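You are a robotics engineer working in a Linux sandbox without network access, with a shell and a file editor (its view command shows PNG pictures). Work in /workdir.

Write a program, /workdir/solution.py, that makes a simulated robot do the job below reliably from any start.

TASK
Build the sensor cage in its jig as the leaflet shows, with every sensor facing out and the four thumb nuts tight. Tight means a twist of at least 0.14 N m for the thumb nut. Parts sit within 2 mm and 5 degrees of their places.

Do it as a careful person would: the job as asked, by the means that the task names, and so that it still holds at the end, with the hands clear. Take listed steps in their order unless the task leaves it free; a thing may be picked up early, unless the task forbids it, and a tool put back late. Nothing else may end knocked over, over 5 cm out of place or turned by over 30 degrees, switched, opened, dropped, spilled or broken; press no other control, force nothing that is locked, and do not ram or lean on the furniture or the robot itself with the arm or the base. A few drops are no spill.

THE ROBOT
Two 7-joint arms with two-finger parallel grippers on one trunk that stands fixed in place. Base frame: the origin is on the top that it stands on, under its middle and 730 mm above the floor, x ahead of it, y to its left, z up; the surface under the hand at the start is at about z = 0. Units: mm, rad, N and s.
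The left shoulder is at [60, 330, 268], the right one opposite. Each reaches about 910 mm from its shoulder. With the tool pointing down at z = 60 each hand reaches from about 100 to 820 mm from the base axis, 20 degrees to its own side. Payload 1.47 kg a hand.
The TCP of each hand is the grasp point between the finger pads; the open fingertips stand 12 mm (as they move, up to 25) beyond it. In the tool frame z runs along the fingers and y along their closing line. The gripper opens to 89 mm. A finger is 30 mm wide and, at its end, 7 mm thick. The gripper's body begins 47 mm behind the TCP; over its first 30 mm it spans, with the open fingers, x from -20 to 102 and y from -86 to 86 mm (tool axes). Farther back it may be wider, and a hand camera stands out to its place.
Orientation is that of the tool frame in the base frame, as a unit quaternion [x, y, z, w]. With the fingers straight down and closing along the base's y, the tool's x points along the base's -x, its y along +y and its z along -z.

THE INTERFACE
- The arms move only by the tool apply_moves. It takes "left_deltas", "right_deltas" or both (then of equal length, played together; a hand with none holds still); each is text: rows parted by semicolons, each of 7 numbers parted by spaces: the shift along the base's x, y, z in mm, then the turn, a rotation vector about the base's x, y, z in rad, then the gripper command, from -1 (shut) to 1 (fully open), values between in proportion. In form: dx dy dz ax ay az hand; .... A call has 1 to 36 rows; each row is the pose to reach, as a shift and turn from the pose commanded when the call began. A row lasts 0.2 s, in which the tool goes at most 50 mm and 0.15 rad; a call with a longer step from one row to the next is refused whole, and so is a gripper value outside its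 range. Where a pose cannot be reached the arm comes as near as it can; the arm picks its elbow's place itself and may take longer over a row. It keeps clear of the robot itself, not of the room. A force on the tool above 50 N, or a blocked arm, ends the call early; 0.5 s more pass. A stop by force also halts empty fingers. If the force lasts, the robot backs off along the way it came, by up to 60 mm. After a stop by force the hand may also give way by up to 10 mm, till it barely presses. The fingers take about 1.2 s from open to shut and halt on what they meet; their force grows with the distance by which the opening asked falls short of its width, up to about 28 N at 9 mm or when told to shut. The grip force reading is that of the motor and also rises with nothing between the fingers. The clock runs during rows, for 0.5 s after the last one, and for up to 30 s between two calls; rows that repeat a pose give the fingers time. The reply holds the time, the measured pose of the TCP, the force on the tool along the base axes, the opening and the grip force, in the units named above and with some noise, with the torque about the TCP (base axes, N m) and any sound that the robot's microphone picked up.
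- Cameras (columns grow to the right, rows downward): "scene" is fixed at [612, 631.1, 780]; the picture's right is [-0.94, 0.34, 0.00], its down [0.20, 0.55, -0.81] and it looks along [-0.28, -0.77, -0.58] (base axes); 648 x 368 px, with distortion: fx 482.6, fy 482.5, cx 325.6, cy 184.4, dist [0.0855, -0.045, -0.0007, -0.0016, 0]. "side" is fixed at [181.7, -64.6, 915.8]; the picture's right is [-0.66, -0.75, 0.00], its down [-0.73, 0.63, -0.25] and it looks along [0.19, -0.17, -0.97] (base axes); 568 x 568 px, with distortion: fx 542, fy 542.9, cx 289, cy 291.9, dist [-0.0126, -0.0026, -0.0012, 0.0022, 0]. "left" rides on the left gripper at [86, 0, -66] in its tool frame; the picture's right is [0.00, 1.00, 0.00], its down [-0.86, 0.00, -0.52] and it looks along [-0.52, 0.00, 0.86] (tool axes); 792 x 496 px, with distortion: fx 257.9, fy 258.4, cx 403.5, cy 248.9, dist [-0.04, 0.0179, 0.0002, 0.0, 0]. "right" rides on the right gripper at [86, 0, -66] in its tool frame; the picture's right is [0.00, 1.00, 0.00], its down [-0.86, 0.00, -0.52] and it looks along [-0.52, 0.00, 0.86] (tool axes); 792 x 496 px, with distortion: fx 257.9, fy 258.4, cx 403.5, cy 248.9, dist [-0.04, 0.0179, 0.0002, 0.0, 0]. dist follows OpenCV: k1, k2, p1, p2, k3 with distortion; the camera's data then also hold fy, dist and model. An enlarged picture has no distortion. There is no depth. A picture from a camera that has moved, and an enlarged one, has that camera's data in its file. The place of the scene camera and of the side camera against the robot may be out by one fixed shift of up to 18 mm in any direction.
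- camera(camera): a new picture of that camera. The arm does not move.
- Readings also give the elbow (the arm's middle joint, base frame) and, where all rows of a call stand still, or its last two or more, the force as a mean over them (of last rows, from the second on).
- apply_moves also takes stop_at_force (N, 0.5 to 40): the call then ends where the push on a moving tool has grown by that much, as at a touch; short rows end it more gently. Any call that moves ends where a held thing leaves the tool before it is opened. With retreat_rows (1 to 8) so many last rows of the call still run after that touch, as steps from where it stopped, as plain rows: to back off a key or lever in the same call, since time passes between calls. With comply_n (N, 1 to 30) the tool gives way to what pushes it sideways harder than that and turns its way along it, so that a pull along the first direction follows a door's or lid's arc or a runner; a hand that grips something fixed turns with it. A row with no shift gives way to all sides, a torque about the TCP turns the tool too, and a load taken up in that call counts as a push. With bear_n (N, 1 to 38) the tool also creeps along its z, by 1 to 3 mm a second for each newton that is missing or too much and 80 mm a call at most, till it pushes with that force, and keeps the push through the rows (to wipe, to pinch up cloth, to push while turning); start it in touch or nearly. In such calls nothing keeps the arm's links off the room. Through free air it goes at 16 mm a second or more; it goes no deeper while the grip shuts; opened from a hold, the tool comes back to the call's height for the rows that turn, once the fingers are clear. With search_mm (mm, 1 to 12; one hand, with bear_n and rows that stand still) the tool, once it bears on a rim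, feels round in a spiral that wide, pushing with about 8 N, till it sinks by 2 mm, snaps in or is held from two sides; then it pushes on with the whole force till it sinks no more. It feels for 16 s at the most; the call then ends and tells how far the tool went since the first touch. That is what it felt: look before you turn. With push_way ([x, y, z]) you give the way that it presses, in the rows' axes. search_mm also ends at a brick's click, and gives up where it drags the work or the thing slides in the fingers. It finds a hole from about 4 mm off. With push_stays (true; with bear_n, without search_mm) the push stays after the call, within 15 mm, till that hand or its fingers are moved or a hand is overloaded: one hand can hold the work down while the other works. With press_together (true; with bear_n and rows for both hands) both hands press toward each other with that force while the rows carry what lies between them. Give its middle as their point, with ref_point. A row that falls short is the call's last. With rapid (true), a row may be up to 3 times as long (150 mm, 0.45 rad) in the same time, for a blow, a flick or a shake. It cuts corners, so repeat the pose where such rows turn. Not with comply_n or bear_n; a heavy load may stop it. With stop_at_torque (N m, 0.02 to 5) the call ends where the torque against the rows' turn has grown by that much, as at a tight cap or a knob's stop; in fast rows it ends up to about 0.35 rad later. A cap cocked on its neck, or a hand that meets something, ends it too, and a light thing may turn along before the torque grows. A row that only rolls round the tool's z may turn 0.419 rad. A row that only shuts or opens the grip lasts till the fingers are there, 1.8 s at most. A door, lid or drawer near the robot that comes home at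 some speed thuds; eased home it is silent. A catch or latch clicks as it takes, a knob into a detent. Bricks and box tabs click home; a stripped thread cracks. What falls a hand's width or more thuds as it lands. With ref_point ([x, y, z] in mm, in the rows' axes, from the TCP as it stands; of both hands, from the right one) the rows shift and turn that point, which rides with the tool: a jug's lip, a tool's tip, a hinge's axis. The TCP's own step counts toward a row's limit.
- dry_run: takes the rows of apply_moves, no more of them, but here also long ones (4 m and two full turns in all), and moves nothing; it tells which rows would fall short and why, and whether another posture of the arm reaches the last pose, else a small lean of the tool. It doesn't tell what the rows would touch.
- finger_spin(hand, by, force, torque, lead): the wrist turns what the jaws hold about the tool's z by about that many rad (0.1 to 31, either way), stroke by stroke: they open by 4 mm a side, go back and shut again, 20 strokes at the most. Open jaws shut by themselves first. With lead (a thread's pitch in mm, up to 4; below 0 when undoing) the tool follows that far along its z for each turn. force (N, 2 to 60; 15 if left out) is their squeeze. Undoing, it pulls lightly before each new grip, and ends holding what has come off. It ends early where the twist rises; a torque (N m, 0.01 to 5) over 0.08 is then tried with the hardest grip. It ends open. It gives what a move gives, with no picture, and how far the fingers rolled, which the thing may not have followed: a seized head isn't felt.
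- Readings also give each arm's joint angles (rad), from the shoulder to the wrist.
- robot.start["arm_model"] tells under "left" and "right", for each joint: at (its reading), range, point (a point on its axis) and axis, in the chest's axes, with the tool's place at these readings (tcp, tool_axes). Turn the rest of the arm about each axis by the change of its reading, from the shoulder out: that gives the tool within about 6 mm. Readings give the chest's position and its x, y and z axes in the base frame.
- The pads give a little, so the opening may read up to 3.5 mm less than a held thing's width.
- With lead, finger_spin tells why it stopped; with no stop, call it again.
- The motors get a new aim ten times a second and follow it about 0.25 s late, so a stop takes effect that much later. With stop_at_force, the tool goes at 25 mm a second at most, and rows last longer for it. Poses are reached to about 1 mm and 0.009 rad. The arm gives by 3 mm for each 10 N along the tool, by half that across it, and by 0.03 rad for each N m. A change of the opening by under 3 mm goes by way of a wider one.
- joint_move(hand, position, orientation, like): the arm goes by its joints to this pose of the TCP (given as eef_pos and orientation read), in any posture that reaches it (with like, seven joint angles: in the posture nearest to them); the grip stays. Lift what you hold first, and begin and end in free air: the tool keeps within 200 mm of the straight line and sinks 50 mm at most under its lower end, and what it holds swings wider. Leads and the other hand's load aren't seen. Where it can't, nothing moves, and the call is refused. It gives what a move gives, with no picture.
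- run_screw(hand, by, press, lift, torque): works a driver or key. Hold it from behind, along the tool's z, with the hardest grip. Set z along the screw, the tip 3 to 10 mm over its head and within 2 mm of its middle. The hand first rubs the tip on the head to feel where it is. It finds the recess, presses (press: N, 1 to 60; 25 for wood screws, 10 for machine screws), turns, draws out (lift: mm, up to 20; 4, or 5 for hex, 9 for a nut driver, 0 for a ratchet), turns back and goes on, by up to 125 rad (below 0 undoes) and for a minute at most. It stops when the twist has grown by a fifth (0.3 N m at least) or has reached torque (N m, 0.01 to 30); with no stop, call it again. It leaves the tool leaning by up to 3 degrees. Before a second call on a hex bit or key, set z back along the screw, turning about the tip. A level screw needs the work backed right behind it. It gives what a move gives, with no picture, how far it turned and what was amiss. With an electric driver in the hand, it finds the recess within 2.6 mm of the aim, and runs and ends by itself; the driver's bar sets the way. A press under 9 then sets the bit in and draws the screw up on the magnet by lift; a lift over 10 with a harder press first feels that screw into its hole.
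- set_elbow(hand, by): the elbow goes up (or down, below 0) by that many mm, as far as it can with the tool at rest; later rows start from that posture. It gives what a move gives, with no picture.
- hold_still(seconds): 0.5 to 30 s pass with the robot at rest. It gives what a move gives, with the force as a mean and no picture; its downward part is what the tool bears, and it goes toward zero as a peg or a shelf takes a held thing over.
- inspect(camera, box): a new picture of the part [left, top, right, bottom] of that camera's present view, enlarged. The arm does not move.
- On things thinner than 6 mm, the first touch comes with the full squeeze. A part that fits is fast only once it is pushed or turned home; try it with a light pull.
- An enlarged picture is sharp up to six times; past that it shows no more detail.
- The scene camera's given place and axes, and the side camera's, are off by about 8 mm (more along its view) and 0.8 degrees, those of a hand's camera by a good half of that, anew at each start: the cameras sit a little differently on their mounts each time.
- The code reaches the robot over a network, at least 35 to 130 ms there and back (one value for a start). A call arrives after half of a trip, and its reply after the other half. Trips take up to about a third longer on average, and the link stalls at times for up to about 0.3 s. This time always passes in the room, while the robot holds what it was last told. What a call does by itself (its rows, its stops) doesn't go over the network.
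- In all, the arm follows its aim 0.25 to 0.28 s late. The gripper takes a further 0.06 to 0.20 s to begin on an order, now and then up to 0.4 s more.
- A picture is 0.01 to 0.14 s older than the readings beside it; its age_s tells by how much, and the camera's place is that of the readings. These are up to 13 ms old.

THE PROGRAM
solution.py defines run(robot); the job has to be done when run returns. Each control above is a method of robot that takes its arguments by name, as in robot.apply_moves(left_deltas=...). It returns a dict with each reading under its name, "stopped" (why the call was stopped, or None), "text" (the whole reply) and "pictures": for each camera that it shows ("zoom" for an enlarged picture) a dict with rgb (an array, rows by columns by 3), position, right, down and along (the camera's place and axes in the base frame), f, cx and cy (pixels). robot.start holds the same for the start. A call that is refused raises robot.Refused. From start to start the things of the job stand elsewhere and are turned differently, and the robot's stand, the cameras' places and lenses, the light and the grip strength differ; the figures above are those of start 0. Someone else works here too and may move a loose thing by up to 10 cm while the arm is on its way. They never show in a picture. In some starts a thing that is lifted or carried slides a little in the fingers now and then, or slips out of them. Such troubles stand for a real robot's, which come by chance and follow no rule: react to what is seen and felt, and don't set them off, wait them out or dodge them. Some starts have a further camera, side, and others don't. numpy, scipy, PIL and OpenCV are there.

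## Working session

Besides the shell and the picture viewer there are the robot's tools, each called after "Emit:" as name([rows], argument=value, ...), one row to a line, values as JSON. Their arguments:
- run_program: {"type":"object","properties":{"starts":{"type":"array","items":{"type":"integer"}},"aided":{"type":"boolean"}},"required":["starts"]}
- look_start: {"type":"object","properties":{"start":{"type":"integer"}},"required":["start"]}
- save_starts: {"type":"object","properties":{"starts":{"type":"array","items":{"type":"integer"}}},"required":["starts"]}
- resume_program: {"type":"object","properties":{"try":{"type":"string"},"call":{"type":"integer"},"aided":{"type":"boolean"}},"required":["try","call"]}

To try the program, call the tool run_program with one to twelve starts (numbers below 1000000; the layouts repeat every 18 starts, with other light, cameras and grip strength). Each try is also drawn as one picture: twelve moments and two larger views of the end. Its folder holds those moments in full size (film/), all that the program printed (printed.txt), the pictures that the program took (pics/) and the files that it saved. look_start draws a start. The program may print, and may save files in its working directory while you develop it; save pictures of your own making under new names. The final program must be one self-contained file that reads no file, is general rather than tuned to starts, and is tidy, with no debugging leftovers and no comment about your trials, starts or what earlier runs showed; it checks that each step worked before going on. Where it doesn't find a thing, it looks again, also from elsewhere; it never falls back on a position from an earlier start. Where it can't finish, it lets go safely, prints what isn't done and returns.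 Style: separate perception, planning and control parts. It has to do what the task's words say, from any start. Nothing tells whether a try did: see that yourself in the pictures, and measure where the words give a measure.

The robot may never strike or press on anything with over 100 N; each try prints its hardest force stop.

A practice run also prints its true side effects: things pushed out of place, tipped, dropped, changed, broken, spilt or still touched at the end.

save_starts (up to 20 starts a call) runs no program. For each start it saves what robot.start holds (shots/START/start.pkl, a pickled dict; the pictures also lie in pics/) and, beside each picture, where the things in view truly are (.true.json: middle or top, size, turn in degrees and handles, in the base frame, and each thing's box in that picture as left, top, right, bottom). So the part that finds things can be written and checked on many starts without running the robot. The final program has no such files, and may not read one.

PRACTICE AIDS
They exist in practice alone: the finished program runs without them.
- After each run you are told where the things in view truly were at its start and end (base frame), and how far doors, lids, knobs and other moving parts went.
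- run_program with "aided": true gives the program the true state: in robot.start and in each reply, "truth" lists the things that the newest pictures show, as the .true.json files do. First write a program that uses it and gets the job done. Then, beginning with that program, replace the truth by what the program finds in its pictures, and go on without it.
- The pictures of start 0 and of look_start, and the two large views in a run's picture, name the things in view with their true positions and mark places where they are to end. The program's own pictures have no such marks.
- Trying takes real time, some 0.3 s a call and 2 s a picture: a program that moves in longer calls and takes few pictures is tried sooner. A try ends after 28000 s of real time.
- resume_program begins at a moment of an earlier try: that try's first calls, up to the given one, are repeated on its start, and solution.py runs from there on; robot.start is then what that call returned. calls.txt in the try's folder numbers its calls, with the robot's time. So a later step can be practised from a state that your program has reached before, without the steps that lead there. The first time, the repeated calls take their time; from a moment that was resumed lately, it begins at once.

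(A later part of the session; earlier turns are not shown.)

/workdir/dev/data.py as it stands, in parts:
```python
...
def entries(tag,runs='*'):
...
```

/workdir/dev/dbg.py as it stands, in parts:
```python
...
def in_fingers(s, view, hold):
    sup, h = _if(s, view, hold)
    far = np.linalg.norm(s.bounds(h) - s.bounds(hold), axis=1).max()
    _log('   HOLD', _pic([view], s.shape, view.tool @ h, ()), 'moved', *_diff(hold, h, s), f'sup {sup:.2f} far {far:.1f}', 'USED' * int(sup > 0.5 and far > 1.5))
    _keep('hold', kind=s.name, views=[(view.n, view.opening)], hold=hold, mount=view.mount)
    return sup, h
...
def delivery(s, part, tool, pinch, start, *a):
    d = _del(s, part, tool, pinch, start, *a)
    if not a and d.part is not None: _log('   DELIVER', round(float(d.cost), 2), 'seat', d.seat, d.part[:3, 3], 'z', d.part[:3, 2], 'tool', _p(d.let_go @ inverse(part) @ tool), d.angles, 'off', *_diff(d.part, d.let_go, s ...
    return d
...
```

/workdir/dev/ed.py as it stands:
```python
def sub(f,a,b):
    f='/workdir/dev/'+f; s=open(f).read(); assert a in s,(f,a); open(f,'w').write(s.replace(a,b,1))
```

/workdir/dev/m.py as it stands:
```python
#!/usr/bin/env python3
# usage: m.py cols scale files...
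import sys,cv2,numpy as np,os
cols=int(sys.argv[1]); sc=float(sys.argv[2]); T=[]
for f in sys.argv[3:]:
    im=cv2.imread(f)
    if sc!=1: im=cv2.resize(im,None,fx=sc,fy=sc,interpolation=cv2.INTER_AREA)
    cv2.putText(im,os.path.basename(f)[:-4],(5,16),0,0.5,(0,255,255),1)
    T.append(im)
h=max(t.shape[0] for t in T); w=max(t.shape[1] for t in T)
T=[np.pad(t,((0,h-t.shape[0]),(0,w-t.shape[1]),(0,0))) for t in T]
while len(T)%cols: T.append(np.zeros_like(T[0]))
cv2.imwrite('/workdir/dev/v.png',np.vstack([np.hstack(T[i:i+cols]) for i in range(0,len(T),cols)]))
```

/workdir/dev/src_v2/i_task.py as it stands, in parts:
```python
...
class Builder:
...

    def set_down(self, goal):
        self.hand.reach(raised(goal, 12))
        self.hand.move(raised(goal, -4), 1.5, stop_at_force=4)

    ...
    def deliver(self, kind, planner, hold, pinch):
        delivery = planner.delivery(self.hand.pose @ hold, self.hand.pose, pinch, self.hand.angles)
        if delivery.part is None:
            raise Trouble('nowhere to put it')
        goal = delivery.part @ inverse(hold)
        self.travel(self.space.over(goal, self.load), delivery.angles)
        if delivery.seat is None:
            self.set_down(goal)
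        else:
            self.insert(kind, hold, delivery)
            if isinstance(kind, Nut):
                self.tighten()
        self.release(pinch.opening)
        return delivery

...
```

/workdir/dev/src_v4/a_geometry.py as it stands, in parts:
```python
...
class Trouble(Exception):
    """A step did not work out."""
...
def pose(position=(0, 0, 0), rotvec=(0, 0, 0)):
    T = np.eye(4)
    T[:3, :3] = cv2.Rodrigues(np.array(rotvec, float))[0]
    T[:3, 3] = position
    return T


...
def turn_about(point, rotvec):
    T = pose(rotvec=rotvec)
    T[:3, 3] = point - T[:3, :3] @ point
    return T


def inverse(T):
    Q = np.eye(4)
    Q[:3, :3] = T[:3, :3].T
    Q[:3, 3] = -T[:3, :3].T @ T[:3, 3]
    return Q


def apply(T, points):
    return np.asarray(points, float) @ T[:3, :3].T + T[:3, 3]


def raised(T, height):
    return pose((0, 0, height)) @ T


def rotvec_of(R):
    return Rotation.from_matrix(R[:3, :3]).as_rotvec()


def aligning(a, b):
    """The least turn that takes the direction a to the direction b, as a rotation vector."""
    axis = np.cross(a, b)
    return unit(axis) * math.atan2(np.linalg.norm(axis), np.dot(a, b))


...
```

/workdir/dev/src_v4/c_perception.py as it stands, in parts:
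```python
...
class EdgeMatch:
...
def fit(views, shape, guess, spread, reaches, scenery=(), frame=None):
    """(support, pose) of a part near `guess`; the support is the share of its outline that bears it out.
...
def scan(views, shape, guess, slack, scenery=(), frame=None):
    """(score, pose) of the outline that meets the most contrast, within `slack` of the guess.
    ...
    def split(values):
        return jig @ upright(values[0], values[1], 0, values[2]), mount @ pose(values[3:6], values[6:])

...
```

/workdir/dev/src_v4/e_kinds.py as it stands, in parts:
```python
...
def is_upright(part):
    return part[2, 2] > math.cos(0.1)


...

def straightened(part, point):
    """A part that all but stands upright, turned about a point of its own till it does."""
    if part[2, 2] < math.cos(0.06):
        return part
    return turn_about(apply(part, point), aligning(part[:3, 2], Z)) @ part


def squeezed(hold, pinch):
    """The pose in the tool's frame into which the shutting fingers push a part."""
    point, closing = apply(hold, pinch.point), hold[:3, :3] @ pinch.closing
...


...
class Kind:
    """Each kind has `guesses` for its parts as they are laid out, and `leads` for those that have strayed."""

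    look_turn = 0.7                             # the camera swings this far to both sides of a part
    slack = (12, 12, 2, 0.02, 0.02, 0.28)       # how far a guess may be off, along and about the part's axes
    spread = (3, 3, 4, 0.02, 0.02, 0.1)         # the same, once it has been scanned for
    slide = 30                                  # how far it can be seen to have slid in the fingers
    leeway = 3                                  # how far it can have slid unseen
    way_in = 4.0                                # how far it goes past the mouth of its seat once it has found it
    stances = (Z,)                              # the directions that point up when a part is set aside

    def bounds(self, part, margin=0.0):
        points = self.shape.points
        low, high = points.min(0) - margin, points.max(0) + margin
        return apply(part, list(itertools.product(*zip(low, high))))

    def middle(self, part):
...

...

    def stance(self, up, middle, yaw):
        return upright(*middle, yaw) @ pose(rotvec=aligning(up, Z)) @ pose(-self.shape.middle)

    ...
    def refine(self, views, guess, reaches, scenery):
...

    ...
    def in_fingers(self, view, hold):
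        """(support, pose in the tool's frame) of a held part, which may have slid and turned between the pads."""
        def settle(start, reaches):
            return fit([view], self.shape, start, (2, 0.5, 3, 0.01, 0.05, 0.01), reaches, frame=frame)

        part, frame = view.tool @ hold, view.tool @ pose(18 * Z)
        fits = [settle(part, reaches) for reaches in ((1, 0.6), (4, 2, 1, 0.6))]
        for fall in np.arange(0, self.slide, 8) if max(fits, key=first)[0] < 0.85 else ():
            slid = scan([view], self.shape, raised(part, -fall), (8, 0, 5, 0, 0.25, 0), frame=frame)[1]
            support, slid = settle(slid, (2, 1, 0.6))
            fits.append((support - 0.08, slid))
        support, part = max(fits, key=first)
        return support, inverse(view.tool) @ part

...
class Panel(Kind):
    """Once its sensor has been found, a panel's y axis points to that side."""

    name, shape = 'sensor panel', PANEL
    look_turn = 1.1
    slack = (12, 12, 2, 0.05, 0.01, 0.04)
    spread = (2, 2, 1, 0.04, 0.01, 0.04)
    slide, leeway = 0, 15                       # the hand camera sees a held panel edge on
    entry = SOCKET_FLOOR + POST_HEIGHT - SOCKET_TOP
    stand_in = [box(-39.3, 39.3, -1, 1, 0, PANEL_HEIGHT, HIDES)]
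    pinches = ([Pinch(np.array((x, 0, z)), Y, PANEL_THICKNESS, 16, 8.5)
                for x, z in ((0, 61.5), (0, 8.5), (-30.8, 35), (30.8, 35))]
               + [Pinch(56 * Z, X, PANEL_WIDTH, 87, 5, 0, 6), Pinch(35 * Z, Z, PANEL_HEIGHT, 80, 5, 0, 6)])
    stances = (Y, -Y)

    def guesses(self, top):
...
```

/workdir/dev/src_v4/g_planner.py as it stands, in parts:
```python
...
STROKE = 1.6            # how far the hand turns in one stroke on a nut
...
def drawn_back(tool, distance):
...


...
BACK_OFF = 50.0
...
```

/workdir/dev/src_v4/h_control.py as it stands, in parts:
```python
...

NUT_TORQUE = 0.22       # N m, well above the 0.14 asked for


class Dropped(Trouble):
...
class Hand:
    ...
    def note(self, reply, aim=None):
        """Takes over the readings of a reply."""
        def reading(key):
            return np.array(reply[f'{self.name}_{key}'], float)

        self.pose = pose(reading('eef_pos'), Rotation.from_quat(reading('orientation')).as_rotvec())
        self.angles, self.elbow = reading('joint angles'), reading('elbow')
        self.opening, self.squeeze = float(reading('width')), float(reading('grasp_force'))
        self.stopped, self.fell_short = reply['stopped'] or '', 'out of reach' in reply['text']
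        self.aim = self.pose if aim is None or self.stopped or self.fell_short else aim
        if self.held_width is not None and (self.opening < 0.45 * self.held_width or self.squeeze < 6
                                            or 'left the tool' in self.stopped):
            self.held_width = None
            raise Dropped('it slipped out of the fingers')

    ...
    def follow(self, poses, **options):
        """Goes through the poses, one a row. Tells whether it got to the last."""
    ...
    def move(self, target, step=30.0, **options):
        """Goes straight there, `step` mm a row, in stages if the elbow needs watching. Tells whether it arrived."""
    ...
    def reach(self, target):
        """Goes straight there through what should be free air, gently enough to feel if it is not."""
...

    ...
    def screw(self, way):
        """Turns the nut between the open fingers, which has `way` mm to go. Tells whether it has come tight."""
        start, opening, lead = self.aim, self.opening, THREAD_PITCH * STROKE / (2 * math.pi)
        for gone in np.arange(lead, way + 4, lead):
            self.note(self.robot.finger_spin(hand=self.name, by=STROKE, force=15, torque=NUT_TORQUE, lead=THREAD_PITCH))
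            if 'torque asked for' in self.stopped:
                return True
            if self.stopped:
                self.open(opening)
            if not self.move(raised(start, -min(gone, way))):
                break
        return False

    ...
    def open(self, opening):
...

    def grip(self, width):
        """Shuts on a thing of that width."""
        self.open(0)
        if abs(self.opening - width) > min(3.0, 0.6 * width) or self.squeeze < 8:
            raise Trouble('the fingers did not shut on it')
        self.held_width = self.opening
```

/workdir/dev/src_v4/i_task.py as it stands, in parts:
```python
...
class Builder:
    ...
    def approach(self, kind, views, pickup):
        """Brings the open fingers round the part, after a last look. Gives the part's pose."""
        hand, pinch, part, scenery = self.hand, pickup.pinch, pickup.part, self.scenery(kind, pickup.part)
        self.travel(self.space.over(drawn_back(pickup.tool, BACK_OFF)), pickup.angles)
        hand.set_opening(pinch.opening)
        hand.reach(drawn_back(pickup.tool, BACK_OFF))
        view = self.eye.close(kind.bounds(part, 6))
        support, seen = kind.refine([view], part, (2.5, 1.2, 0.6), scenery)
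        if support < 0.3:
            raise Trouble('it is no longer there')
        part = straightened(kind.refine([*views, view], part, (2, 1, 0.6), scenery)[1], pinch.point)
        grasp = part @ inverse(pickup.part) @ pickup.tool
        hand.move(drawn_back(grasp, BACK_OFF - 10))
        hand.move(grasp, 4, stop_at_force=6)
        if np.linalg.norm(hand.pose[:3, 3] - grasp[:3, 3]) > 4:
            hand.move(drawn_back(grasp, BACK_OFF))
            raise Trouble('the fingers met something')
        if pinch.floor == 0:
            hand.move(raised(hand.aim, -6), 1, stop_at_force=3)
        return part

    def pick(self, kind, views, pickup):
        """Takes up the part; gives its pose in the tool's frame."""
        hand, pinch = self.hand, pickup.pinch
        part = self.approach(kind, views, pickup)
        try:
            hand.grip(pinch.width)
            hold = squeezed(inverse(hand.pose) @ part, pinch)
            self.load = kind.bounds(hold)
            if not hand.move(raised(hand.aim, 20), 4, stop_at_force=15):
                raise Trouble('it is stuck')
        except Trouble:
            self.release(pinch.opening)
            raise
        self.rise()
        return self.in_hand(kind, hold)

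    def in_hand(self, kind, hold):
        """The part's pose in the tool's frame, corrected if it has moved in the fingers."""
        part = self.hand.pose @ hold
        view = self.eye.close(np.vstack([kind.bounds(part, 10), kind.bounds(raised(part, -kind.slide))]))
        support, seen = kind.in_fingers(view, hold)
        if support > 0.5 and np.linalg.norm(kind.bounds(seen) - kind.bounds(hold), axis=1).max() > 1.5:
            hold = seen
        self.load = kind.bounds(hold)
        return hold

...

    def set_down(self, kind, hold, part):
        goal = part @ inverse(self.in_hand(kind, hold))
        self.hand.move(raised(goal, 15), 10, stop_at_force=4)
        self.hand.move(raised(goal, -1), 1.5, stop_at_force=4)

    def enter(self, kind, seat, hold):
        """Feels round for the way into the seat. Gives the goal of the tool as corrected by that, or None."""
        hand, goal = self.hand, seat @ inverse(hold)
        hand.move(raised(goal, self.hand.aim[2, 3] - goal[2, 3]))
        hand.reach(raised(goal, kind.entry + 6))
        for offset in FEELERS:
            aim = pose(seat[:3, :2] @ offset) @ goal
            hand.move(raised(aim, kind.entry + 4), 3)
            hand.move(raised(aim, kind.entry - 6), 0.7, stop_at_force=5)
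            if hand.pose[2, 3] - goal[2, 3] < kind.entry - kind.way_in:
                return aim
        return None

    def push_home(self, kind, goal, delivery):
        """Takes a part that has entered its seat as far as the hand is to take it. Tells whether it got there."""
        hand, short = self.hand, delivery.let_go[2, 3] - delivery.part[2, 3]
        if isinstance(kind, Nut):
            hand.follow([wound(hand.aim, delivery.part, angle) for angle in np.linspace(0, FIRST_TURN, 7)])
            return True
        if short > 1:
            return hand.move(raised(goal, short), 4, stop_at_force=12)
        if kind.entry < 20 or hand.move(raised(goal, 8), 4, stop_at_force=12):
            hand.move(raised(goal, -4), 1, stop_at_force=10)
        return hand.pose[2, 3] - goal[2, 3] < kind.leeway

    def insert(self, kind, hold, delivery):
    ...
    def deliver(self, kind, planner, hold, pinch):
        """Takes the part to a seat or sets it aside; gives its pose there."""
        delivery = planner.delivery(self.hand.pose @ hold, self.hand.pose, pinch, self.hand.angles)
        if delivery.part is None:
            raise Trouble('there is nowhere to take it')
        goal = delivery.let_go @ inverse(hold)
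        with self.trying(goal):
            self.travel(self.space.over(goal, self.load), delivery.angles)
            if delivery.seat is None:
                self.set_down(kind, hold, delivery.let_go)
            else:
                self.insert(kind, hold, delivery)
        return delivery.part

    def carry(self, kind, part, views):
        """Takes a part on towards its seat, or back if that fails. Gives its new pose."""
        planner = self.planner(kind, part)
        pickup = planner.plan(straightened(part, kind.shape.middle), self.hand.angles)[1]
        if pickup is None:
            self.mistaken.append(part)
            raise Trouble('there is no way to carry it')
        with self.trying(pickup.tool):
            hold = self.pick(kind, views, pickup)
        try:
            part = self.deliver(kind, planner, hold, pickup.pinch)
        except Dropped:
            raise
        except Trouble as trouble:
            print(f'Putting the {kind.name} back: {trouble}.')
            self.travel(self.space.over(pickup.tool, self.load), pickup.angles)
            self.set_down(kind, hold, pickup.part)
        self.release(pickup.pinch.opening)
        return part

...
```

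```bash
cd /workdir/dev; for r in 157 144 146; do echo "== $r"; n=$(grep -B3 -m1 "TROUBLE deliver" ../runs/022_start$r/log.txt | grep "^[0-9]" | tail -1 | awk '{print $1}'); W=175 ./lg 022_start$r $((n-6)) $((n+8)) | grep -v "^--" | head -22; done
```

```text
== 157
147 305s apply deliver>insert>enter sf8 [197.6 -391.3 176.7] F [0.4 -0.2 0.3] T [0.02 -0.04 -0.01] w 14.7 19.7 el -225 
148 306s apply deliver>insert>enter [197.5 -391.2 174.8] F [0.1 0.7 -0.2] T [0.01 0.02 0.01] w 14.7 19.9 el -225 
149 310s apply deliver>insert>enter sf5 [198. -391.7 169.5] F [0. 0.8 0.8] T [-0.01 -0.03 -0.01] w 14.7 20.3 el -228 stopped in row 13 F
150 311s apply deliver>insert>enter [197. -391.7 174.4] F [0. 0.4 0.3] T [0.01 -0.03 0.] w 14.7 19.9 el -226 
151 314s apply deliver>insert>enter sf5 [197.4 -392.6 167.2] F [-0.5 -1.2 0.2] T [-0.12 -0.01 0.04] w 14.7 20.8 el -227 stopped in row 15 F
152 317s apply deliver>insert>push_home sf12 [196.8 -392.7 141.4] F [-1.1 -2.8 0.5] T [-0.1 0.06 0.02] w 14.7 19.8 el -234 stopped in row 9 F
153 318s apply deliver>insert>rise [196.7 -391.5 207.2] F [-0.2 -0.2 -1.5] T [0. 0.01 -0.01] w 14.7 19.5 el -229 
 TROUBLE deliver>insert it does not go in
154 320s joint travel [284.7 -196.6 206.5] F [-0.1 0.1 -0.2] T [0.01 -0.02 -0.02] w 14.7 20.0 el -355 [0.39 -0.45 0.1 2.5 0.08 1.39 0.11] 
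 HOLD 21 moved [-0.81 0.07 0.69] [-0.16 1.11 0.1] sup 0.94 far 1.8 USED
156 326s apply set_down sf4 [289.2 -194.7 98.1] F [0.4 -0.2 0.8] T [0.01 0.01 0.02] w 14.7 20.0 el -327 
157 327s apply set_down sf4 [290.4 -194.5 97.6] F [-1.4 -1.2 -0.3] T [0. 0.01 0.02] w 14.7 19.8 el -325 stopped in row 3 F
158 329s apply release [290.3 -194.5 97.6] F [-0.01 -0.18 0.07] T [0.02 -0.02 -0.03] w 28.3 0.2 el -325 
159 330s apply release [305.3 -189.6 145.2] F [-0.3 -0.9 -0.3] T [-0.03 0. 0.01] w 28.3 0.0 el -333 
=== STEP corner post fitted [0, 3, 1]
160 331s apply examine>travel>rise [305.3 -190.5 169.6] F [0.2 0.1 0.6] T [0. 0. -0.04] w 28.3 0.0 el -334 
161 333s joint examine>travel [284.8 -197.4 165.4] F [0.4 -0.5 -0.6] T [0.02 0. -0.02] w 28.3 0.1 el -385 [0.43 -0.7 0.11 2.82 0.08 1.02 -0.56] 
== 144
42 85s apply pick sf15 [352.5 -24.7 98.1] F [0.7 -0.2 -1.3] T [0.04 0.01 -0.04] w 14.9 28.2 el -280 
43 86s apply pick>rise [352.9 -26.1 202.4] F [0.1 1. 0.2] T [0.03 0. -0.01] w 14.9 27.5 el -315 
 HOLD 3 moved [-1.95 -0.06 0.94] [0.46 -0.68 0.02] sup 0.76 far 2.7 USED
 DELIVER 1.24 seat 0 [379.98 -207.09 10.5] z [0. 0. 1.] tool [380.18 -208.78 82.71] yaw -90.4 up [0.47 0.76] [0.31 -0.4 0.05 2.5 0.01 1.05 1.93] off [-0. 0. -0.01] [0. 0. 0.]
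45 90s joint deliver>travel [379.9 -209.3 203.] F [0.1 0.2 -1.1] T [0.02 0.03 0.02] w 14.9 27.8 el -349 [0.32 -0.4 0.04 2.5 0.01 1.05 1.94] 
 HOLD 4 moved [-0.46 0.02 0.94] [0.04 0.9 0.01] sup 0.76 far 1.5 
47 94s apply deliver>insert>enter [380. -209.1 203.] F [0.17 0.2 -0.31] T [0. -0.03 0.02] w 14.9 27.9 el -348 
48 96s apply deliver>insert>enter sf8 [379.6 -208.6 177.9] F [-1.7 -1.4 6.5] T [-0.07 0.09 0.] w 14.9 27.8 el -346 
 TROUBLE deliver>insert>enter the hand did not get through
49 96s apply travel>rise [379.3 -209.5 203.2] F [0.4 0.4 -0.1] T [-0.03 -0.02 0.06] w 14.9 28.1 el -346 
50 99s joint travel [352.7 -25.1 202.8] F [-0.2 0. -0.2] T [-0.02 -0.04 -0.02] w 14.9 28.0 el -313 [0.59 -0.13 0.21 2.25 0.03 1.02 2.41] 
 HOLD 5 moved [-1.08 0.05 0.82] [-0.01 -0.39 0.02] sup 0.72 far 1.6 USED
52 106s apply set_down sf4 [353.4 -29.5 106.1] F [0.8 -0.1 0.] T [0. -0.01 0.] w 14.9 28.1 el -288 stopped in row 11 F
53 107s apply set_down sf4 [353.7 -28.4 106.7] F [-0.7 1.4 0.1] T [0.01 0.01 -0.02] w 14.9 28.2 el -284 stopped in row 3 F
54 109s apply release [353.2 -27.9 106.5] F [-0.03 -0.03 0.21] T [0.01 0. 0.02] w 28.3 0.0 el -284 
55 110s apply release [352.6 -26.8 156.3] F [0. 0.1 0.1] T [0.01 0. -0.04] w 28.3 0.0 el -303 
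=== STEP corner post fitted []
56 112s apply examine>travel>rise [353.6 -27. 165.5] F [-0.2 -0.2 0.5] T [0.01 -0.01 -0.02] w 28.3 0.0 el -303 
== 146
331 655s apply deliver>insert>enter [345.8 -149. 135.1] F [-0.5 -0.1 -0.3] T [0.03 -0.03 0.02] w 22.2 28.0 el -260 
332 657s apply deliver>insert>enter sf5 [345.9 -148.2 131.7] F [-0.4 -0.1 0.8] T [-0.01 0.01 0.] w 22.2 27.8 el -261 stopped in row 9 F
333 658s apply deliver>insert>enter [343. -146.2 135.3] F [-0.8 0.1 -1.1] T [0.01 -0.02 0.03] w 22.2 27.4 el -262 
334 661s apply deliver>insert>enter sf5 [343.2 -146.8 131.9] F [-0.2 0. 1.] T [-0.05 -0.05 0.] w 22.2 28.0 el -261 stopped in row 10 F
335 662s apply deliver>insert>enter [347.1 -145.9 134.8] F [0. -0.3 -1.6] T [0.01 -0.02 0.] w 22.2 28.0 el -257 
336 664s apply deliver>insert>enter sf5 [347.3 -145.9 131.7] F [-0.2 0. 0.1] T [-0.1 -0.06 -0.02] w 22.2 28.1 el -256 stopped in row 10 F
337 666s apply deliver>insert>rise [347.1 -146.3 193.6] F [0. -0.2 -0.8] T [0. 0.04 0.04] w 22.2 27.9 el -268 
 TROUBLE deliver>insert it does not go in
338 668s joint travel [187.1 -356.2 192.2] F [1.3 -0.5 -1.2] T [0.01 -0.02 0.02] w 22.2 28.3 el -308 [-0.11 -0.73 0.13 2.75 -0.07 1.65 -0.29] 
 HOLD 46 moved [-0.63 0.07 1.69] [-0.06 2.24 0.26] sup 0.69 far 3.9 USED
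340 673s apply set_down sf4 [190. -355. 141.8] F [-0.2 -0.7 -0.5] T [0.01 0.01 0.01] w 22.2 28.0 el -312 
341 675s apply set_down sf4 [192.3 -354.9 131.3] F [0.3 -0.1 0.7] T [0.01 0. -0.01] w 22.2 27.5 el -314 stopped in row 2 F
342 682s apply set_down sf4 [193.5 -353.9 81.9] F [2.5 -1.4 0.8] T [0. 0.03 -0.07] w 22.2 28.0 el -323 
343 684s apply set_down sf4 [194. -353.8 81.5] F [1.2 0. 0.6] T [0.03 0. -0.02] w 22.2 28.3 el -323 stopped in row 3 F
344 685s apply release [193. -353.5 81.4] F [0.29 0.07 -0.21] T [0.01 0.01 0.] w 38.0 0.2 el -325 
345 686s apply release [230.3 -344.5 113.8] F [0.4 0.1 0.6] T [-0.02 0. 0.01] w 38.0 0.0 el -320 
=== STEP slip ring panel fitted []
```

```bash
cd /workdir/dev; grep "HOLD 4[3-6]\|DELIVER.* seat 0 .*86.5\|PLAN.*w 22" ../runs/022_start146/log.txt | sed -E 's/ +/ /g' | cut -c1-200; grep "HOLD 1[6-9]\|HOLD 2[01]" ../runs/022_start157/log.txt | sed -E 's/ +/ /g'; python m.py 3 0.62 ../runs/022_start144/fit00{3,4,5}.jpg ../runs/022_start146/fit04{3,4,6}.jpg ../runs/022_start157/fit0{17,19,21}.jpg
```

```text
 PLAN 6.45 3.38 [ 187.11 -356.02 37.26] yaw 15.3 up [28.88 7.91] w 22.0 [ 0. 0. 19.] [-0.17 -0.6 0.21 2.73 -0.04 1.52 -0.28] 9s
 HOLD 43 moved [-0.29 0.07 0.49] [-0.43 21.37 0.41] sup 0.52 far 26.5 USED
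 DELIVER 4.46 seat 0 [ 336.16 -150.13 86.5 ] z [0. 0. 1.] tool [ 345.56 -146.37 121.95] yaw 23.2 up [42.33 17.12] [0.37 0.38 0.14 1.76 0.07 1.92 0.13] off [-0. 0. -0.] [-0. -0. -0.]
 HOLD 44 moved [-0.22 0.03 0.41] [-0.24 0.02 -0.05] sup 0.73 far 0.8 
 HOLD 45 moved [ 0.44 -0.05 0.32] [ 0.02 0. -0.19] sup 0.61 far 0.8 
 HOLD 46 moved [-0.63 0.07 1.69] [-0.06 2.24 0.26] sup 0.69 far 3.9 USED
 PLAN 6.69 3.18 [ 198.52 -354.44 37.34] yaw 12.3 up [29.26 6.39] w 22.0 [ 0. 0. 19.] [-0.03 -0.53 0.06 2.69 -0.08 1.51 -0.18] 5s
 DELIVER 3.5 seat 0 [ 336.16 -150.13 86.5 ] z [0. 0. 1.] tool [ 335.56 -148.67 123.88] yaw 112.4 up [-11.43 27.67] [ 0.57 -0.21 0.31 2.47 -0.45 1.18 -0.86] off [ 0. -0. 0.] [-0. 0. 0.]
 HOLD 18 moved [-1.94 0.31 1.31] [-0.12 1.09 0.1 ] sup 0.93 far 3.1 USED
 HOLD 19 moved [-0.63 0.03 0.63] [-0.04 1.09 0.03] sup 0.93 far 1.6 USED
 HOLD 20 moved [-0.56 -0. 0.47] [0.01 0.48 0. ] sup 0.94 far 1.1 
 HOLD 21 moved [-0.81 0.07 0.69] [-0.16 1.11 0.1 ] sup 0.94 far 1.8 USED
```

View /workdir/dev/v.png

```text
read_image /workdir/dev/v.png failed: ret.returncode=1, ret.stderr=b'convert: the picture is 4419x924 pixels; each side may be at most 4096\n'
```

```bash
cd /workdir/dev; cat m.py; ls ../runs/022_start157/fit0{17,18,19,20,21}.jpg; python m.py 3 0.62 ../runs/022_start144/fit00{3,4,5}.jpg ../runs/022_start146/fit04{3,4,6}.jpg ../runs/022_start157/fit0{18,19,21}.jpg
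```

```text
#!/usr/bin/env python3
# usage: m.py cols scale files...
import sys,cv2,numpy as np,os
cols=int(sys.argv[1]); sc=float(sys.argv[2]); T=[]
for f in sys.argv[3:]:
    im=cv2.imread(f)
    if sc!=1: im=cv2.resize(im,None,fx=sc,fy=sc,interpolation=cv2.INTER_AREA)
    cv2.putText(im,os.path.basename(f)[:-4],(5,16),0,0.5,(0,255,255),1)
    T.append(im)
h=max(t.shape[0] for t in T); w=max(t.shape[1] for t in T)
T=[np.pad(t,((0,h-t.shape[0]),(0,w-t.shape[1]),(0,0))) for t in T]
while len(T)%cols: T.append(np.zeros_like(T[0]))
cv2.imwrite('/workdir/dev/v.png',np.vstack([np.hstack(T[i:i+cols]) for i in range(0,len(T),cols)]))
../runs/022_start157/fit017.jpg
../runs/022_start157/fit018.jpg
../runs/022_start157/fit019.jpg
../runs/022_start157/fit020.jpg
../runs/022_start157/fit021.jpg
```

View /workdir/dev/v.png

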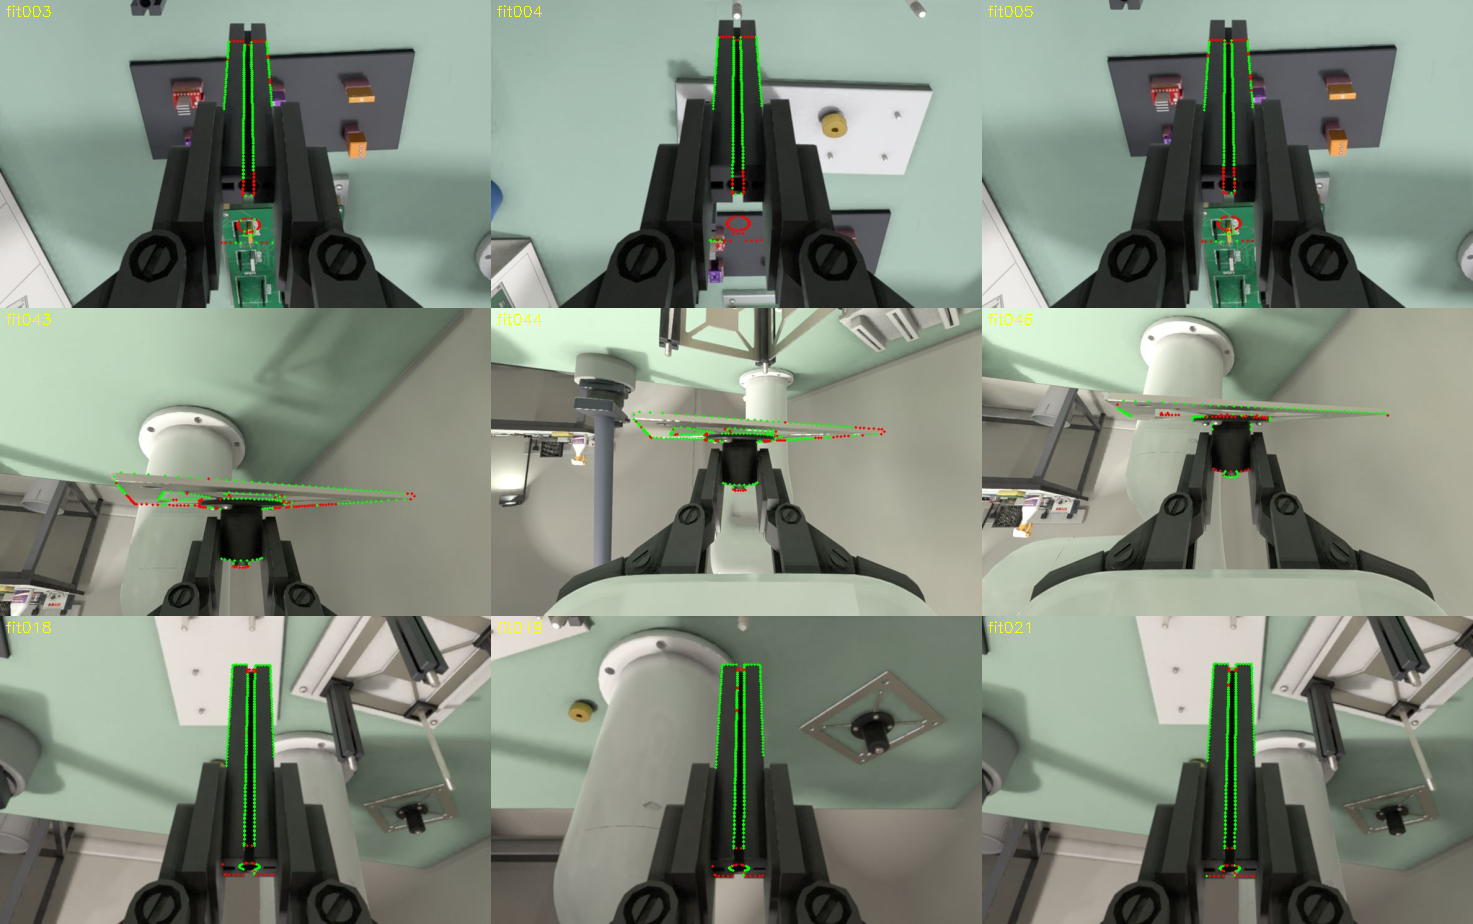

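```bash
cd /workdir/dev; cat data.py; python - <<'EOF'
import glob,re,numpy as np
np.set_printoptions(precision=2,suppress=True,linewidth=170)
for f in sorted(glob.glob('/workdir/runs/0[12][92]_*/log.txt')):
    if '012' in f: continue
    kind=None; out=[]
    for l in open(f):
        if l.startswith('=== STEP'): kind=l.split()[3]
        if 'HOLD' in l:
            sup,far=map(float,re.search(r'sup ([\d.]+) far ([\d.]+)',l).groups())
            out.append((kind,sup,far))
    print(f.split('/')[3][-8:], *[k[:2]+':'+' '.join(f'{far:.1f}' +('*' if s<0.8 and k in('post','nut') else '') for kk,s,far in out if kk==k and (far>1.5 or (s<0.8 and k in('post','nut')))) for k in ('post','panel','ring','nut')],sep=' | ')
EOF
```

```text
from lib import *
KINDS={k.name:k for k in (Post(),Panel(),Lid(),Nut())}
def entries(tag,runs='*'):
    for f in sorted(glob.glob(f'/workdir/runs/{runs}/data.pkl')):
        run=f.split('/')[-2]; P=runviews(run)
        for d in pickle.load(open(f,'rb')):
            if d['tag']==tag:
                d['run']=run; d['K']=KINDS[d['kind']]
                d['V']=lambda d=d,P=P:[View(loadpic(P[n]),o,d['mount']) for n,o in d['views']]
                if 'scenery' in d: d['scenery']=[Solid(*s) for s in d['scenery']]
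                yield d
start126 | po:1.6 1.6 | pa:1.9 | ri: | nu:
start129 | po:2.1 1.7 1.7 1.7 | pa: | ri: | nu:
start130 | po:1.7 | pa: | ri: | nu:
start131 | po:2.4 2.5 2.5 2.2 | pa:2.1 2.6 | ri: | nu:
start134 | po:2.8 1.7 2.5 2.8 1.6 17.4* | pa: | ri: | nu:
start135 | po:1.8 1.8 1.6 | pa: | ri: | nu:
start136 | po:2.0 1.6 10.2 3.4 | pa: | ri: | nu:
start137 | po:1.6 | pa: | ri: | nu:
start138 | po:2.2 2.2 2.0 2.3 | pa: | ri: | nu:
start139 | po:1.9 2.0 2.2 1.9 | pa: | ri:9.8 | nu:0.9*
start141 | po:2.1 | pa: | ri: | nu:
start143 | po:2.3 2.0 1.7 2.2 | pa: | ri: | nu:
start144 | po:2.7* 1.5* 1.6* 2.8 2.3 2.1 | pa: | ri: | nu:
start145 | po:2.4 1.9 2.0 1.7 2.6 2.3 | pa: | ri: | nu:
start146 | po:2.7 2.4 2.3 2.4 | pa: | ri:26.5 3.9 | nu:
start147 | po:2.2 2.3 2.4 2.3 | pa: | ri: | nu:
start148 | po:2.9 2.9 1.9 2.7 2.7 | pa: | ri: | nu:
start150 | po:2.5 2.3 1.7 2.4 2.6 | pa: | ri:1.9 | nu:
start152 | po:1.8 | pa: | ri: | nu:
start154 | po:2.5 1.7 1.8 | pa: | ri: | nu:
start155 | po:2.3 2.5 2.7 2.6 2.2 | pa:3.8 2.4 1.8 2.5 1.7 | ri: | nu:
start156 | po:2.5 2.1 2.0 2.0 | pa: | ri: | nu:
start157 | po:3.3 1.9 2.9 1.9 2.7* 1.8 3.1 1.6 1.8 1.8 | pa: | ri: | nu:
start175 | po:2.8 1.7 2.2 2.5 2.7 | pa: | ri: | nu:
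```

```bash
cd /workdir/dev; cat > t21.py <<'EOF'
from data import *
E=[d for d in entries('hold','022_start144')][:3]+[d for d in entries('hold','019_start13[46]') if d['kind']=='corner post']
for d in E:
    view=d['V']()[0]; K=d['K']; hold=d['hold']; part=view.tool@hold; frame=view.tool@pose(18*Z)
    t=time.time(); r=[]
    for fall in range(0,34,3):
        s,p=fit([view],K.shape,raised(part,-fall),(0.5,0.5,2,0.005,0.01,0.005),(2,1,0.6),frame=frame); r.append((s,K.middle(part)[2]-K.middle(p)[2]))
    s,h=K.in_fingers(view,hold)
    print(d['run'][-3:],d['n'],' '.join(f'{s:.2f}@{f:.0f}' for s,f in r),'| old',round(s,2),K.middle(h)-K.middle(hold),np.degrees(rotvec_of(h@inverse(hold)))[1].round(1),f'{time.time()-t:.1f}s')
EOF
OMP_NUM_THREADS=1 python t21.py
```

```text
144 44 0.70@-0 0.72@3 0.79@6 0.76@11 0.85@12 0.63@16 0.63@17 0.58@21 0.55@25 0.51@27 0.47@30 0.48@33 | old 0.76 [-1.95 -0.06  0.94] -0.7 3.5s
144 46 0.76@0 0.79@4 0.85@8 0.85@9 0.90@12 0.84@15 0.78@18 0.75@20 0.70@25 0.65@27 0.63@30 0.64@33 | old 0.76 [-0.46  0.02  0.94] 0.9 3.4s
144 51 0.73@0 0.75@4 0.80@6 0.82@10 0.89@12 0.82@15 0.77@17 0.71@21 0.68@25 0.65@27 0.60@30 0.62@33 | old 0.72 [-1.08  0.05  0.82] -0.4 3.3s
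134 44 0.89@1 0.90@1 0.71@5 0.65@10 0.64@12 0.57@15 0.59@18 0.52@21 0.52@25 0.55@26 0.47@31 0.50@33 | old 0.92 [-1.39  0.    1.84] 0.8 2.0s
134 46 0.92@0 0.75@4 0.72@6 0.69@9 0.65@12 0.59@15 0.57@18 0.54@21 0.52@24 0.50@27 0.48@30 0.49@33 | old 0.9 [-0.89 -0.06  0.95] 0.7 2.1s
134 72 0.89@0 0.71@4 0.69@6 0.63@9 0.63@12 0.56@15 0.54@18 0.50@21 0.47@24 0.44@27 0.41@30 0.38@33 | old 0.93 [-1.38 -0.03  1.44] 0.9 2.1s
134 74 0.93@0 0.73@3 0.71@6 0.66@10 0.64@12 0.60@15 0.57@18 0.56@21 0.51@24 0.50@27 0.47@29 0.47@33 | old 0.92 [-0.62 -0.03  0.62] 0.4 2.2s
134 100 0.86@0 0.67@3 0.63@7 0.59@9 0.56@12 0.51@15 0.49@18 0.46@21 0.44@24 0.40@27 0.37@30 0.35@33 | old 0.93 [-1.54 -0.12  1.73] 0.8 2.1s
134 102 0.91@0 0.74@4 0.72@6 0.68@10 0.65@12 0.60@15 0.57@17 0.55@21 0.52@24 0.48@27 0.45@30 0.44@33 | old 0.91 [-0.81 -0.05  0.9 ] 0.6 2.2s
134 128 0.67@-0 0.67@3 0.74@6 0.70@10 0.89@12 0.63@15 0.62@18 0.61@20 0.54@24 0.53@26 0.48@30 0.48@33 | old 0.77 [-4.55 -0.26 16.31] 1.4 3.4s
134 131 0.88@0 0.88@1 0.73@6 0.72@8 0.66@12 0.65@15 0.59@18 0.59@21 0.56@23 0.55@26 0.53@30 0.52@33 | old 0.88 [ 0.8   0.04 -0.51] 0.3 2.1s
134 138 0.89@-0 0.90@0 0.72@6 0.70@8 0.66@12 0.65@15 0.61@18 0.61@21 0.58@23 0.54@27 0.54@30 0.52@32 | old 0.89 [ 0.85  0.35 -0.91] -0.2 1.8s
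136 44 0.94@1 0.94@1 0.73@5 0.68@9 0.65@12 0.60@15 0.57@18 0.55@21 0.51@24 0.49@27 0.46@29 0.45@33 | old 0.95 [-0.75  0.13  1.62] 0.4 1.5s
136 46 0.93@0 0.75@3 0.74@6 0.67@10 0.66@11 0.64@16 0.64@17 0.57@23 0.56@24 0.51@27 0.48@30 0.45@33 | old 0.92 [-0.51  0.03  0.48] 0.3 1.7s
136 72 0.91@0 0.85@2 0.73@6 0.69@9 0.67@11 0.60@15 0.57@18 0.55@21 0.52@24 0.48@27 0.45@30 0.45@33 | old 0.93 [-0.16  0.08  0.48] 0.7 2.0s
136 74 0.94@0 0.84@2 0.75@6 0.69@9 0.68@11 0.62@15 0.59@18 0.58@21 0.54@24 0.50@27 0.47@30 0.46@33 | old 0.94 [-0.04  0.07  0.35] 0.7 2.0s
136 100 0.94@0 0.75@4 0.73@6 0.68@9 0.66@12 0.61@15 0.57@18 0.54@22 0.53@23 0.49@27 0.46@29 0.46@32 | old 0.95 [-0.72  0.03  1.05] 0.4 2.1s
136 102 0.91@0 0.77@3 0.74@6 0.70@9 0.68@11 0.60@15 0.57@18 0.54@21 0.51@24 0.49@27 0.48@30 0.49@33 | old 0.91 [-0.44  0.04  0.48] 0.4 2.1s
136 128 0.77@1 0.80@4 0.81@6 0.94@9 0.84@11 0.75@15 0.69@18 0.67@22 0.63@23 0.59@27 0.55@30 0.54@33 | old 0.86 [-1.75  0.22  9.19] -2.8 2.9s
136 131 0.92@-0 0.83@5 0.85@7 0.85@7 0.72@12 0.68@14 0.65@18 0.64@21 0.60@24 0.59@26 0.55@30 0.53@33 | old 0.94 [ 1.03 -0.03  0.72] 3.2 1.6s
```

```bash
cd /workdir/dev; cat > /tmp/e3.py <<'EOF'
from ed import sub
# --- in-hand check
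sub('src/e_kinds.py', '''        """(support, pose in the tool's frame) of a held part, which may have slid and turned between the pads."""
        def settle(start, reaches):
            return fit([view], self.shape, start, (2, 0.5, 3, 0.01, 0.05, 0.01), reaches, frame=frame)

        part, frame = view.tool @ hold, view.tool @ pose(18 * Z)
        fits = [settle(part, reaches) for reaches in ((1, 0.6), (4, 2, 1, 0.6))]
        for fall in np.arange(0, self.slide, 8) if max(fits, key=first)[0] < 0.85 else ():
            slid = scan([view], self.shape, raised(part, -fall), (8, 0, 5, 0, 0.25, 0), frame=frame)[1]
            support, slid = settle(slid, (2, 1, 0.6))
            fits.append((support - 0.08, slid))
''', '''        """(support, pose in the tool's frame) of a held part, which may have slid down or turned between the pads."""
        def settle(start, spread):
            return fit([view], self.shape, start, spread, (2, 1, 0.6), frame=frame)

        part, frame = view.tool @ hold, view.tool @ pose(18 * Z)
        fits = [settle(raised(part, -fall), (0.5, 0.5, 2, 0.005, 0.01, 0.005)) for fall in range(0, self.slide + 1, 3)]
        for fall in range(0, self.slide, 8) if max(fits, key=first)[0] < 0.8 else ():
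            turned = scan([view], self.shape, raised(part, -fall), (8, 0, 5, 0, 0.25, 0), frame=frame)[1]
            support, turned = settle(turned, (2, 0.5, 3, 0.01, 0.05, 0.01))
            fits.append((support - 0.08, turned))
''')
sub('src/e_kinds.py', '''    slide = 30                                  # how far it can be seen to have slid in the fingers
    leeway = 3                                  # how far it can have slid unseen
''', '''    slide = 24                                  # how far it can be seen to have slid in the fingers
''')
sub('src/e_kinds.py', '''    slide, leeway = 0, 15                       # the hand camera''', '''    slide = 0                                   # the hand camera''')
sub('src/e_kinds.py', '''def straightened(part, point):
    """A part that all but stands upright, turned about a point of its own till it does."""
    if part[2, 2] < math.cos(0.06):
        return part
    return turn_about(apply(part, point), aligning(part[:3, 2], Z)) @ part


''', '')
sub('src/e_kinds.py', '''    def stance(self, up, middle, yaw):''', '''    def straightened(self, part):
        """A part that all but stands upright, turned about its middle till it does."""
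        return turn_about(self.middle(part), aligning(part[:3, 2], Z)) @ part if is_upright(part) else part

    def stance(self, up, middle, yaw):''')
sub('src/i_task.py', '''straightened(kind.refine([*views, view], part, (2, 1, 0.6), scenery)[1], pinch.point)''', '''kind.straightened(kind.refine([*views, view], part, (2, 1, 0.6), scenery)[1])''')
sub('src/i_task.py', '''straightened(part, kind.shape.middle)''', '''kind.straightened(part)''')
sub('src/i_task.py', '''axis=1).max() > 1.5:''', '''axis=1).max() > 2.5:''')
sub('dbg.py', 'far > 1.5', 'far > 2.5')
# --- approach and lift
sub('src/i_task.py', '''        if np.linalg.norm(hand.pose[:3, 3] - grasp[:3, 3]) > 4:
            hand.move(drawn_back(grasp, BACK_OFF))
            raise Trouble('the fingers met something')
''', '''        if np.linalg.norm(hand.pose[:3, 3] - grasp[:3, 3]) > 4:
            if hand.fell_short:
                self.doubt = None
            hand.move(drawn_back(grasp, BACK_OFF))
            raise Trouble('the fingers did not get there')
''')
sub('src/i_task.py', '''        part = self.approach(kind, views, pickup)
        try:
            hand.grip(pinch.width)
            hold = squeezed(inverse(hand.pose) @ part, pinch)
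            self.load = kind.bounds(hold)
            if not hand.move(raised(hand.aim, 20), 4, stop_at_force=15):
                raise Trouble('it is stuck')
        except Trouble:
''', '''        part = self.approach(kind, views, pickup)
        try:
            hand.grip(pinch.width)
            hold = squeezed(inverse(hand.pose) @ part, pinch)
            self.load = kind.bounds(hold)
            hand.lift()
        except Trouble:
''')
sub('src/h_control.py', '''            raise Trouble('the fingers did not shut on it')
        self.held_width = self.opening
''', '''            raise Trouble('the fingers did not shut on it')
        self.held_width = self.opening

    def lift(self):
        """Lifts what it has gripped: straight up, or back the way it came where the arm has no room for that."""
        start = self.aim
        free = self.move(raised(start, 20), 4, stop_at_force=15)
        if self.fell_short:
            free = self.move(drawn_back(self.aim, BACK_OFF), 10, stop_at_force=15)
        self.follow([self.aim] * 4)
        if not free or self.burden > HEAVIEST_PART:
            self.move(start, 4, stop_at_force=8)
            raise Trouble('it does not come away freely')
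''')
sub('src/h_control.py', '''NUT_TORQUE = 0.22       # N m, well above the 0.14 asked for
''', '''NUT_TORQUE = 0.22       # N m, well above the 0.14 asked for
HEAVIEST_PART = 1.6     # N; a greater load means that something else hangs on the part
''')
sub('src/h_control.py', '''        self.stopped, self.fell_short =''', '''        self.burden = -reading('mean force' if f'{self.name}_mean force' in reply else 'contact_force')[2]
        self.stopped, self.fell_short =''')
sub('src/h_control.py', 'by=STROKE, force=15,', 'by=STROKE, force=60,')
# --- placing
sub('src/i_task.py', '''    def set_down(self, kind, hold, part):
        goal = part @ inverse(self.in_hand(kind, hold))
        self.hand.move(raised(goal, 15), 10, stop_at_force=4)
''', '''    def set_down(self, goal):
        self.hand.move(raised(goal, 25), 10, stop_at_force=4)
''')
sub('src/i_task.py', 'self.set_down(kind, hold, delivery.let_go)', 'self.set_down(goal)')
sub('src/i_task.py', 'self.set_down(kind, hold, pickup.part)', 'self.set_down(pickup.tool)')
sub('src/i_task.py', '''        hand.reach(raised(goal, kind.entry + 6))
''', '''        hand.reach(raised(goal, kind.entry + 20))
        if not hand.move(raised(goal, kind.entry + 4), 2, stop_at_force=5):     # it hangs lower than it was seen to
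            goal = raised(goal, hand.pose[2, 3] - goal[2, 3] - kind.entry)
''')
sub('src/i_task.py', '''        return hand.pose[2, 3] - goal[2, 3] < kind.leeway
''', '''        return hand.pose[2, 3] - goal[2, 3] < max(3, kind.entry - 25)
''')
sub('src/i_task.py', '''Tells whether it got there."""
        hand, short''', '''Tells whether it can be let go."""
        hand, short''')
EOF
python /tmp/e3.py; grep -n "mean force" -r ../runs/022_start148/*.txt | head -2; cat > t22.py <<'EOF'
from data import *
import collections
out=collections.defaultdict(list)
for d in entries('hold',sys.argv[1]):
    view=d['V']()[0]; K=d['K']; hold=d['hold']; s,h=K.in_fingers(view,hold)
    far=np.linalg.norm(K.bounds(h)-K.bounds(hold),axis=1).max(); out[K.name].append((far,s))
    if far>2.0: print(d['run'][-3:],d['n'],K.name,f'{s:.2f} far {far:.1f}',K.middle(h)-K.middle(hold),np.degrees(rotvec_of(h@inverse(hold))).round(1),flush=True)
for k,v in out.items(): v=np.array(v); print(k,len(v),np.percentile(v[:,0],[50,90]),np.percentile(v[:,1],[5,50]))
EOF
export OMP_NUM_THREADS=1; (timeout 570 python t22.py '022_start14*' > /tmp/f1.txt 2>&1 &) ; timeout 570 python t22.py '022_start15[0256]'; sleep 15; cat /tmp/f1.txt
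```

```text
150 44 corner post 0.94 far 2.5 [-1.85 -0.03  1.03] [-0.2  0.6 -0. ]
150 73 corner post 0.94 far 2.3 [-1.17 -0.03  1.52] [-0.2  0.6 -0. ]
150 102 corner post 0.96 far 2.4 [-0.99 -0.01  1.63] [-0.2  0.9 -0. ]
150 131 corner post 0.95 far 2.6 [-1.12 -0.01  1.8 ] [-0.1  0.9  0.1]
155 44 corner post 0.95 far 2.3 [-1.5   0.03  1.39] [-0.2  0.5  0. ]
155 72 corner post 0.95 far 2.5 [-1.58  0.06  1.42] [-0.2  0.6  0. ]
155 74 corner post 0.94 far 2.7 [-0.42 -0.01  2.62] [0.1 0.3 0. ]
155 100 corner post 0.94 far 2.6 [-1.13  0.11  1.58] [-0.3  1.1  0.1]
155 128 corner post 0.94 far 2.2 [-1.03  0.13  1.16] [-0.2  1.   0.1]
155 248 sensor panel 0.69 far 3.8 [-0.63 -0.07  1.29] [-0. -4.  0.]
155 321 sensor panel 0.90 far 2.4 [ 0.63 -0.01  0.47] [-0.2  2.7  0.1]
155 418 sensor panel 0.64 far 2.5 [-0.24 -0.12  1.  ] [-0.1  2.1  0.1]
156 44 corner post 0.95 far 2.5 [-1.26 -0.13  1.93] [0.2 0.4 0. ]
156 72 corner post 0.93 far 2.1 [-0.84 -0.1   1.6 ] [0.1 0.7 0. ]
156 100 corner post 0.94 far 2.0 [-0.95 -0.02  1.52] [-0.1  0.5  0. ]
156 128 corner post 0.94 far 2.0 [-1.12 -0.13  1.19] [ 0.   0.6 -0. ]
corner post 32 [1.52 2.51] [0.92 0.94]
sensor panel 41 [0.62 1.66] [0.58 0.9 ]
slip ring panel 6 [0.88 1.44] [0.65 0.77]
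thumb nut 24 [0.51 0.78] [0.87 0.96]
144 44 corner post 0.76 far 2.7 [-1.95 -0.06  0.94] [ 0.5 -0.7  0. ]
144 116 corner post 0.94 far 2.8 [-2.09  0.1   1.14] [-0.1  0.6  0. ]
144 144 corner post 0.94 far 2.3 [-1.36  0.02  1.17] [0.3 0.8 0. ]
144 172 corner post 0.95 far 2.1 [-1.31  0.01  0.94] [0.3 0.7 0. ]
145 44 corner post 0.94 far 2.4 [-1.74  0.11  0.83] [ 0.2  0.6 -0. ]
145 102 corner post 0.93 far 2.6 [-1.42  0.1   1.5 ] [0.3 0.8 0. ]
145 131 corner post 0.94 far 2.3 [-1.38  0.19  1.1 ] [-0.1  0.8  0. ]
146 44 corner post 0.96 far 2.7 [-1.9   0.28  1.64] [-0.   0.3  0.1]
146 73 corner post 0.95 far 2.4 [-1.53  0.24  1.35] [-0.1  0.6  0. ]
146 102 corner post 0.95 far 2.3 [-1.54  0.17  1.12] [0.2 0.7 0. ]
146 131 corner post 0.95 far 2.4 [-1.32  0.15  1.6 ] [0.2 0.5 0. ]
146 275 slip ring panel 0.52 far 26.5 [-0.29  0.07  0.49] [-0.4 21.4  0.4]
146 339 slip ring panel 0.69 far 3.9 [-0.63  0.07  1.69] [-0.1  2.2  0.3]
147 44 corner post 0.93 far 2.2 [-1.63  0.26  0.54] [0.4 0.7 0. ]
147 73 corner post 0.97 far 2.3 [-1.44  0.27  1.31] [0.4 0.4 0. ]
147 102 corner post 0.93 far 2.4 [-1.75  0.34  1.31] [-0.1  0.4 -0.1]
147 134 corner post 0.95 far 2.3 [-1.6   0.41  0.83] [0.  0.6 0.1]Traceback (most recent call last):
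  File "/tmp/e3.py", line 1, in <module>
    from ed import sub
ModuleNotFoundError: No module named 'ed'
```

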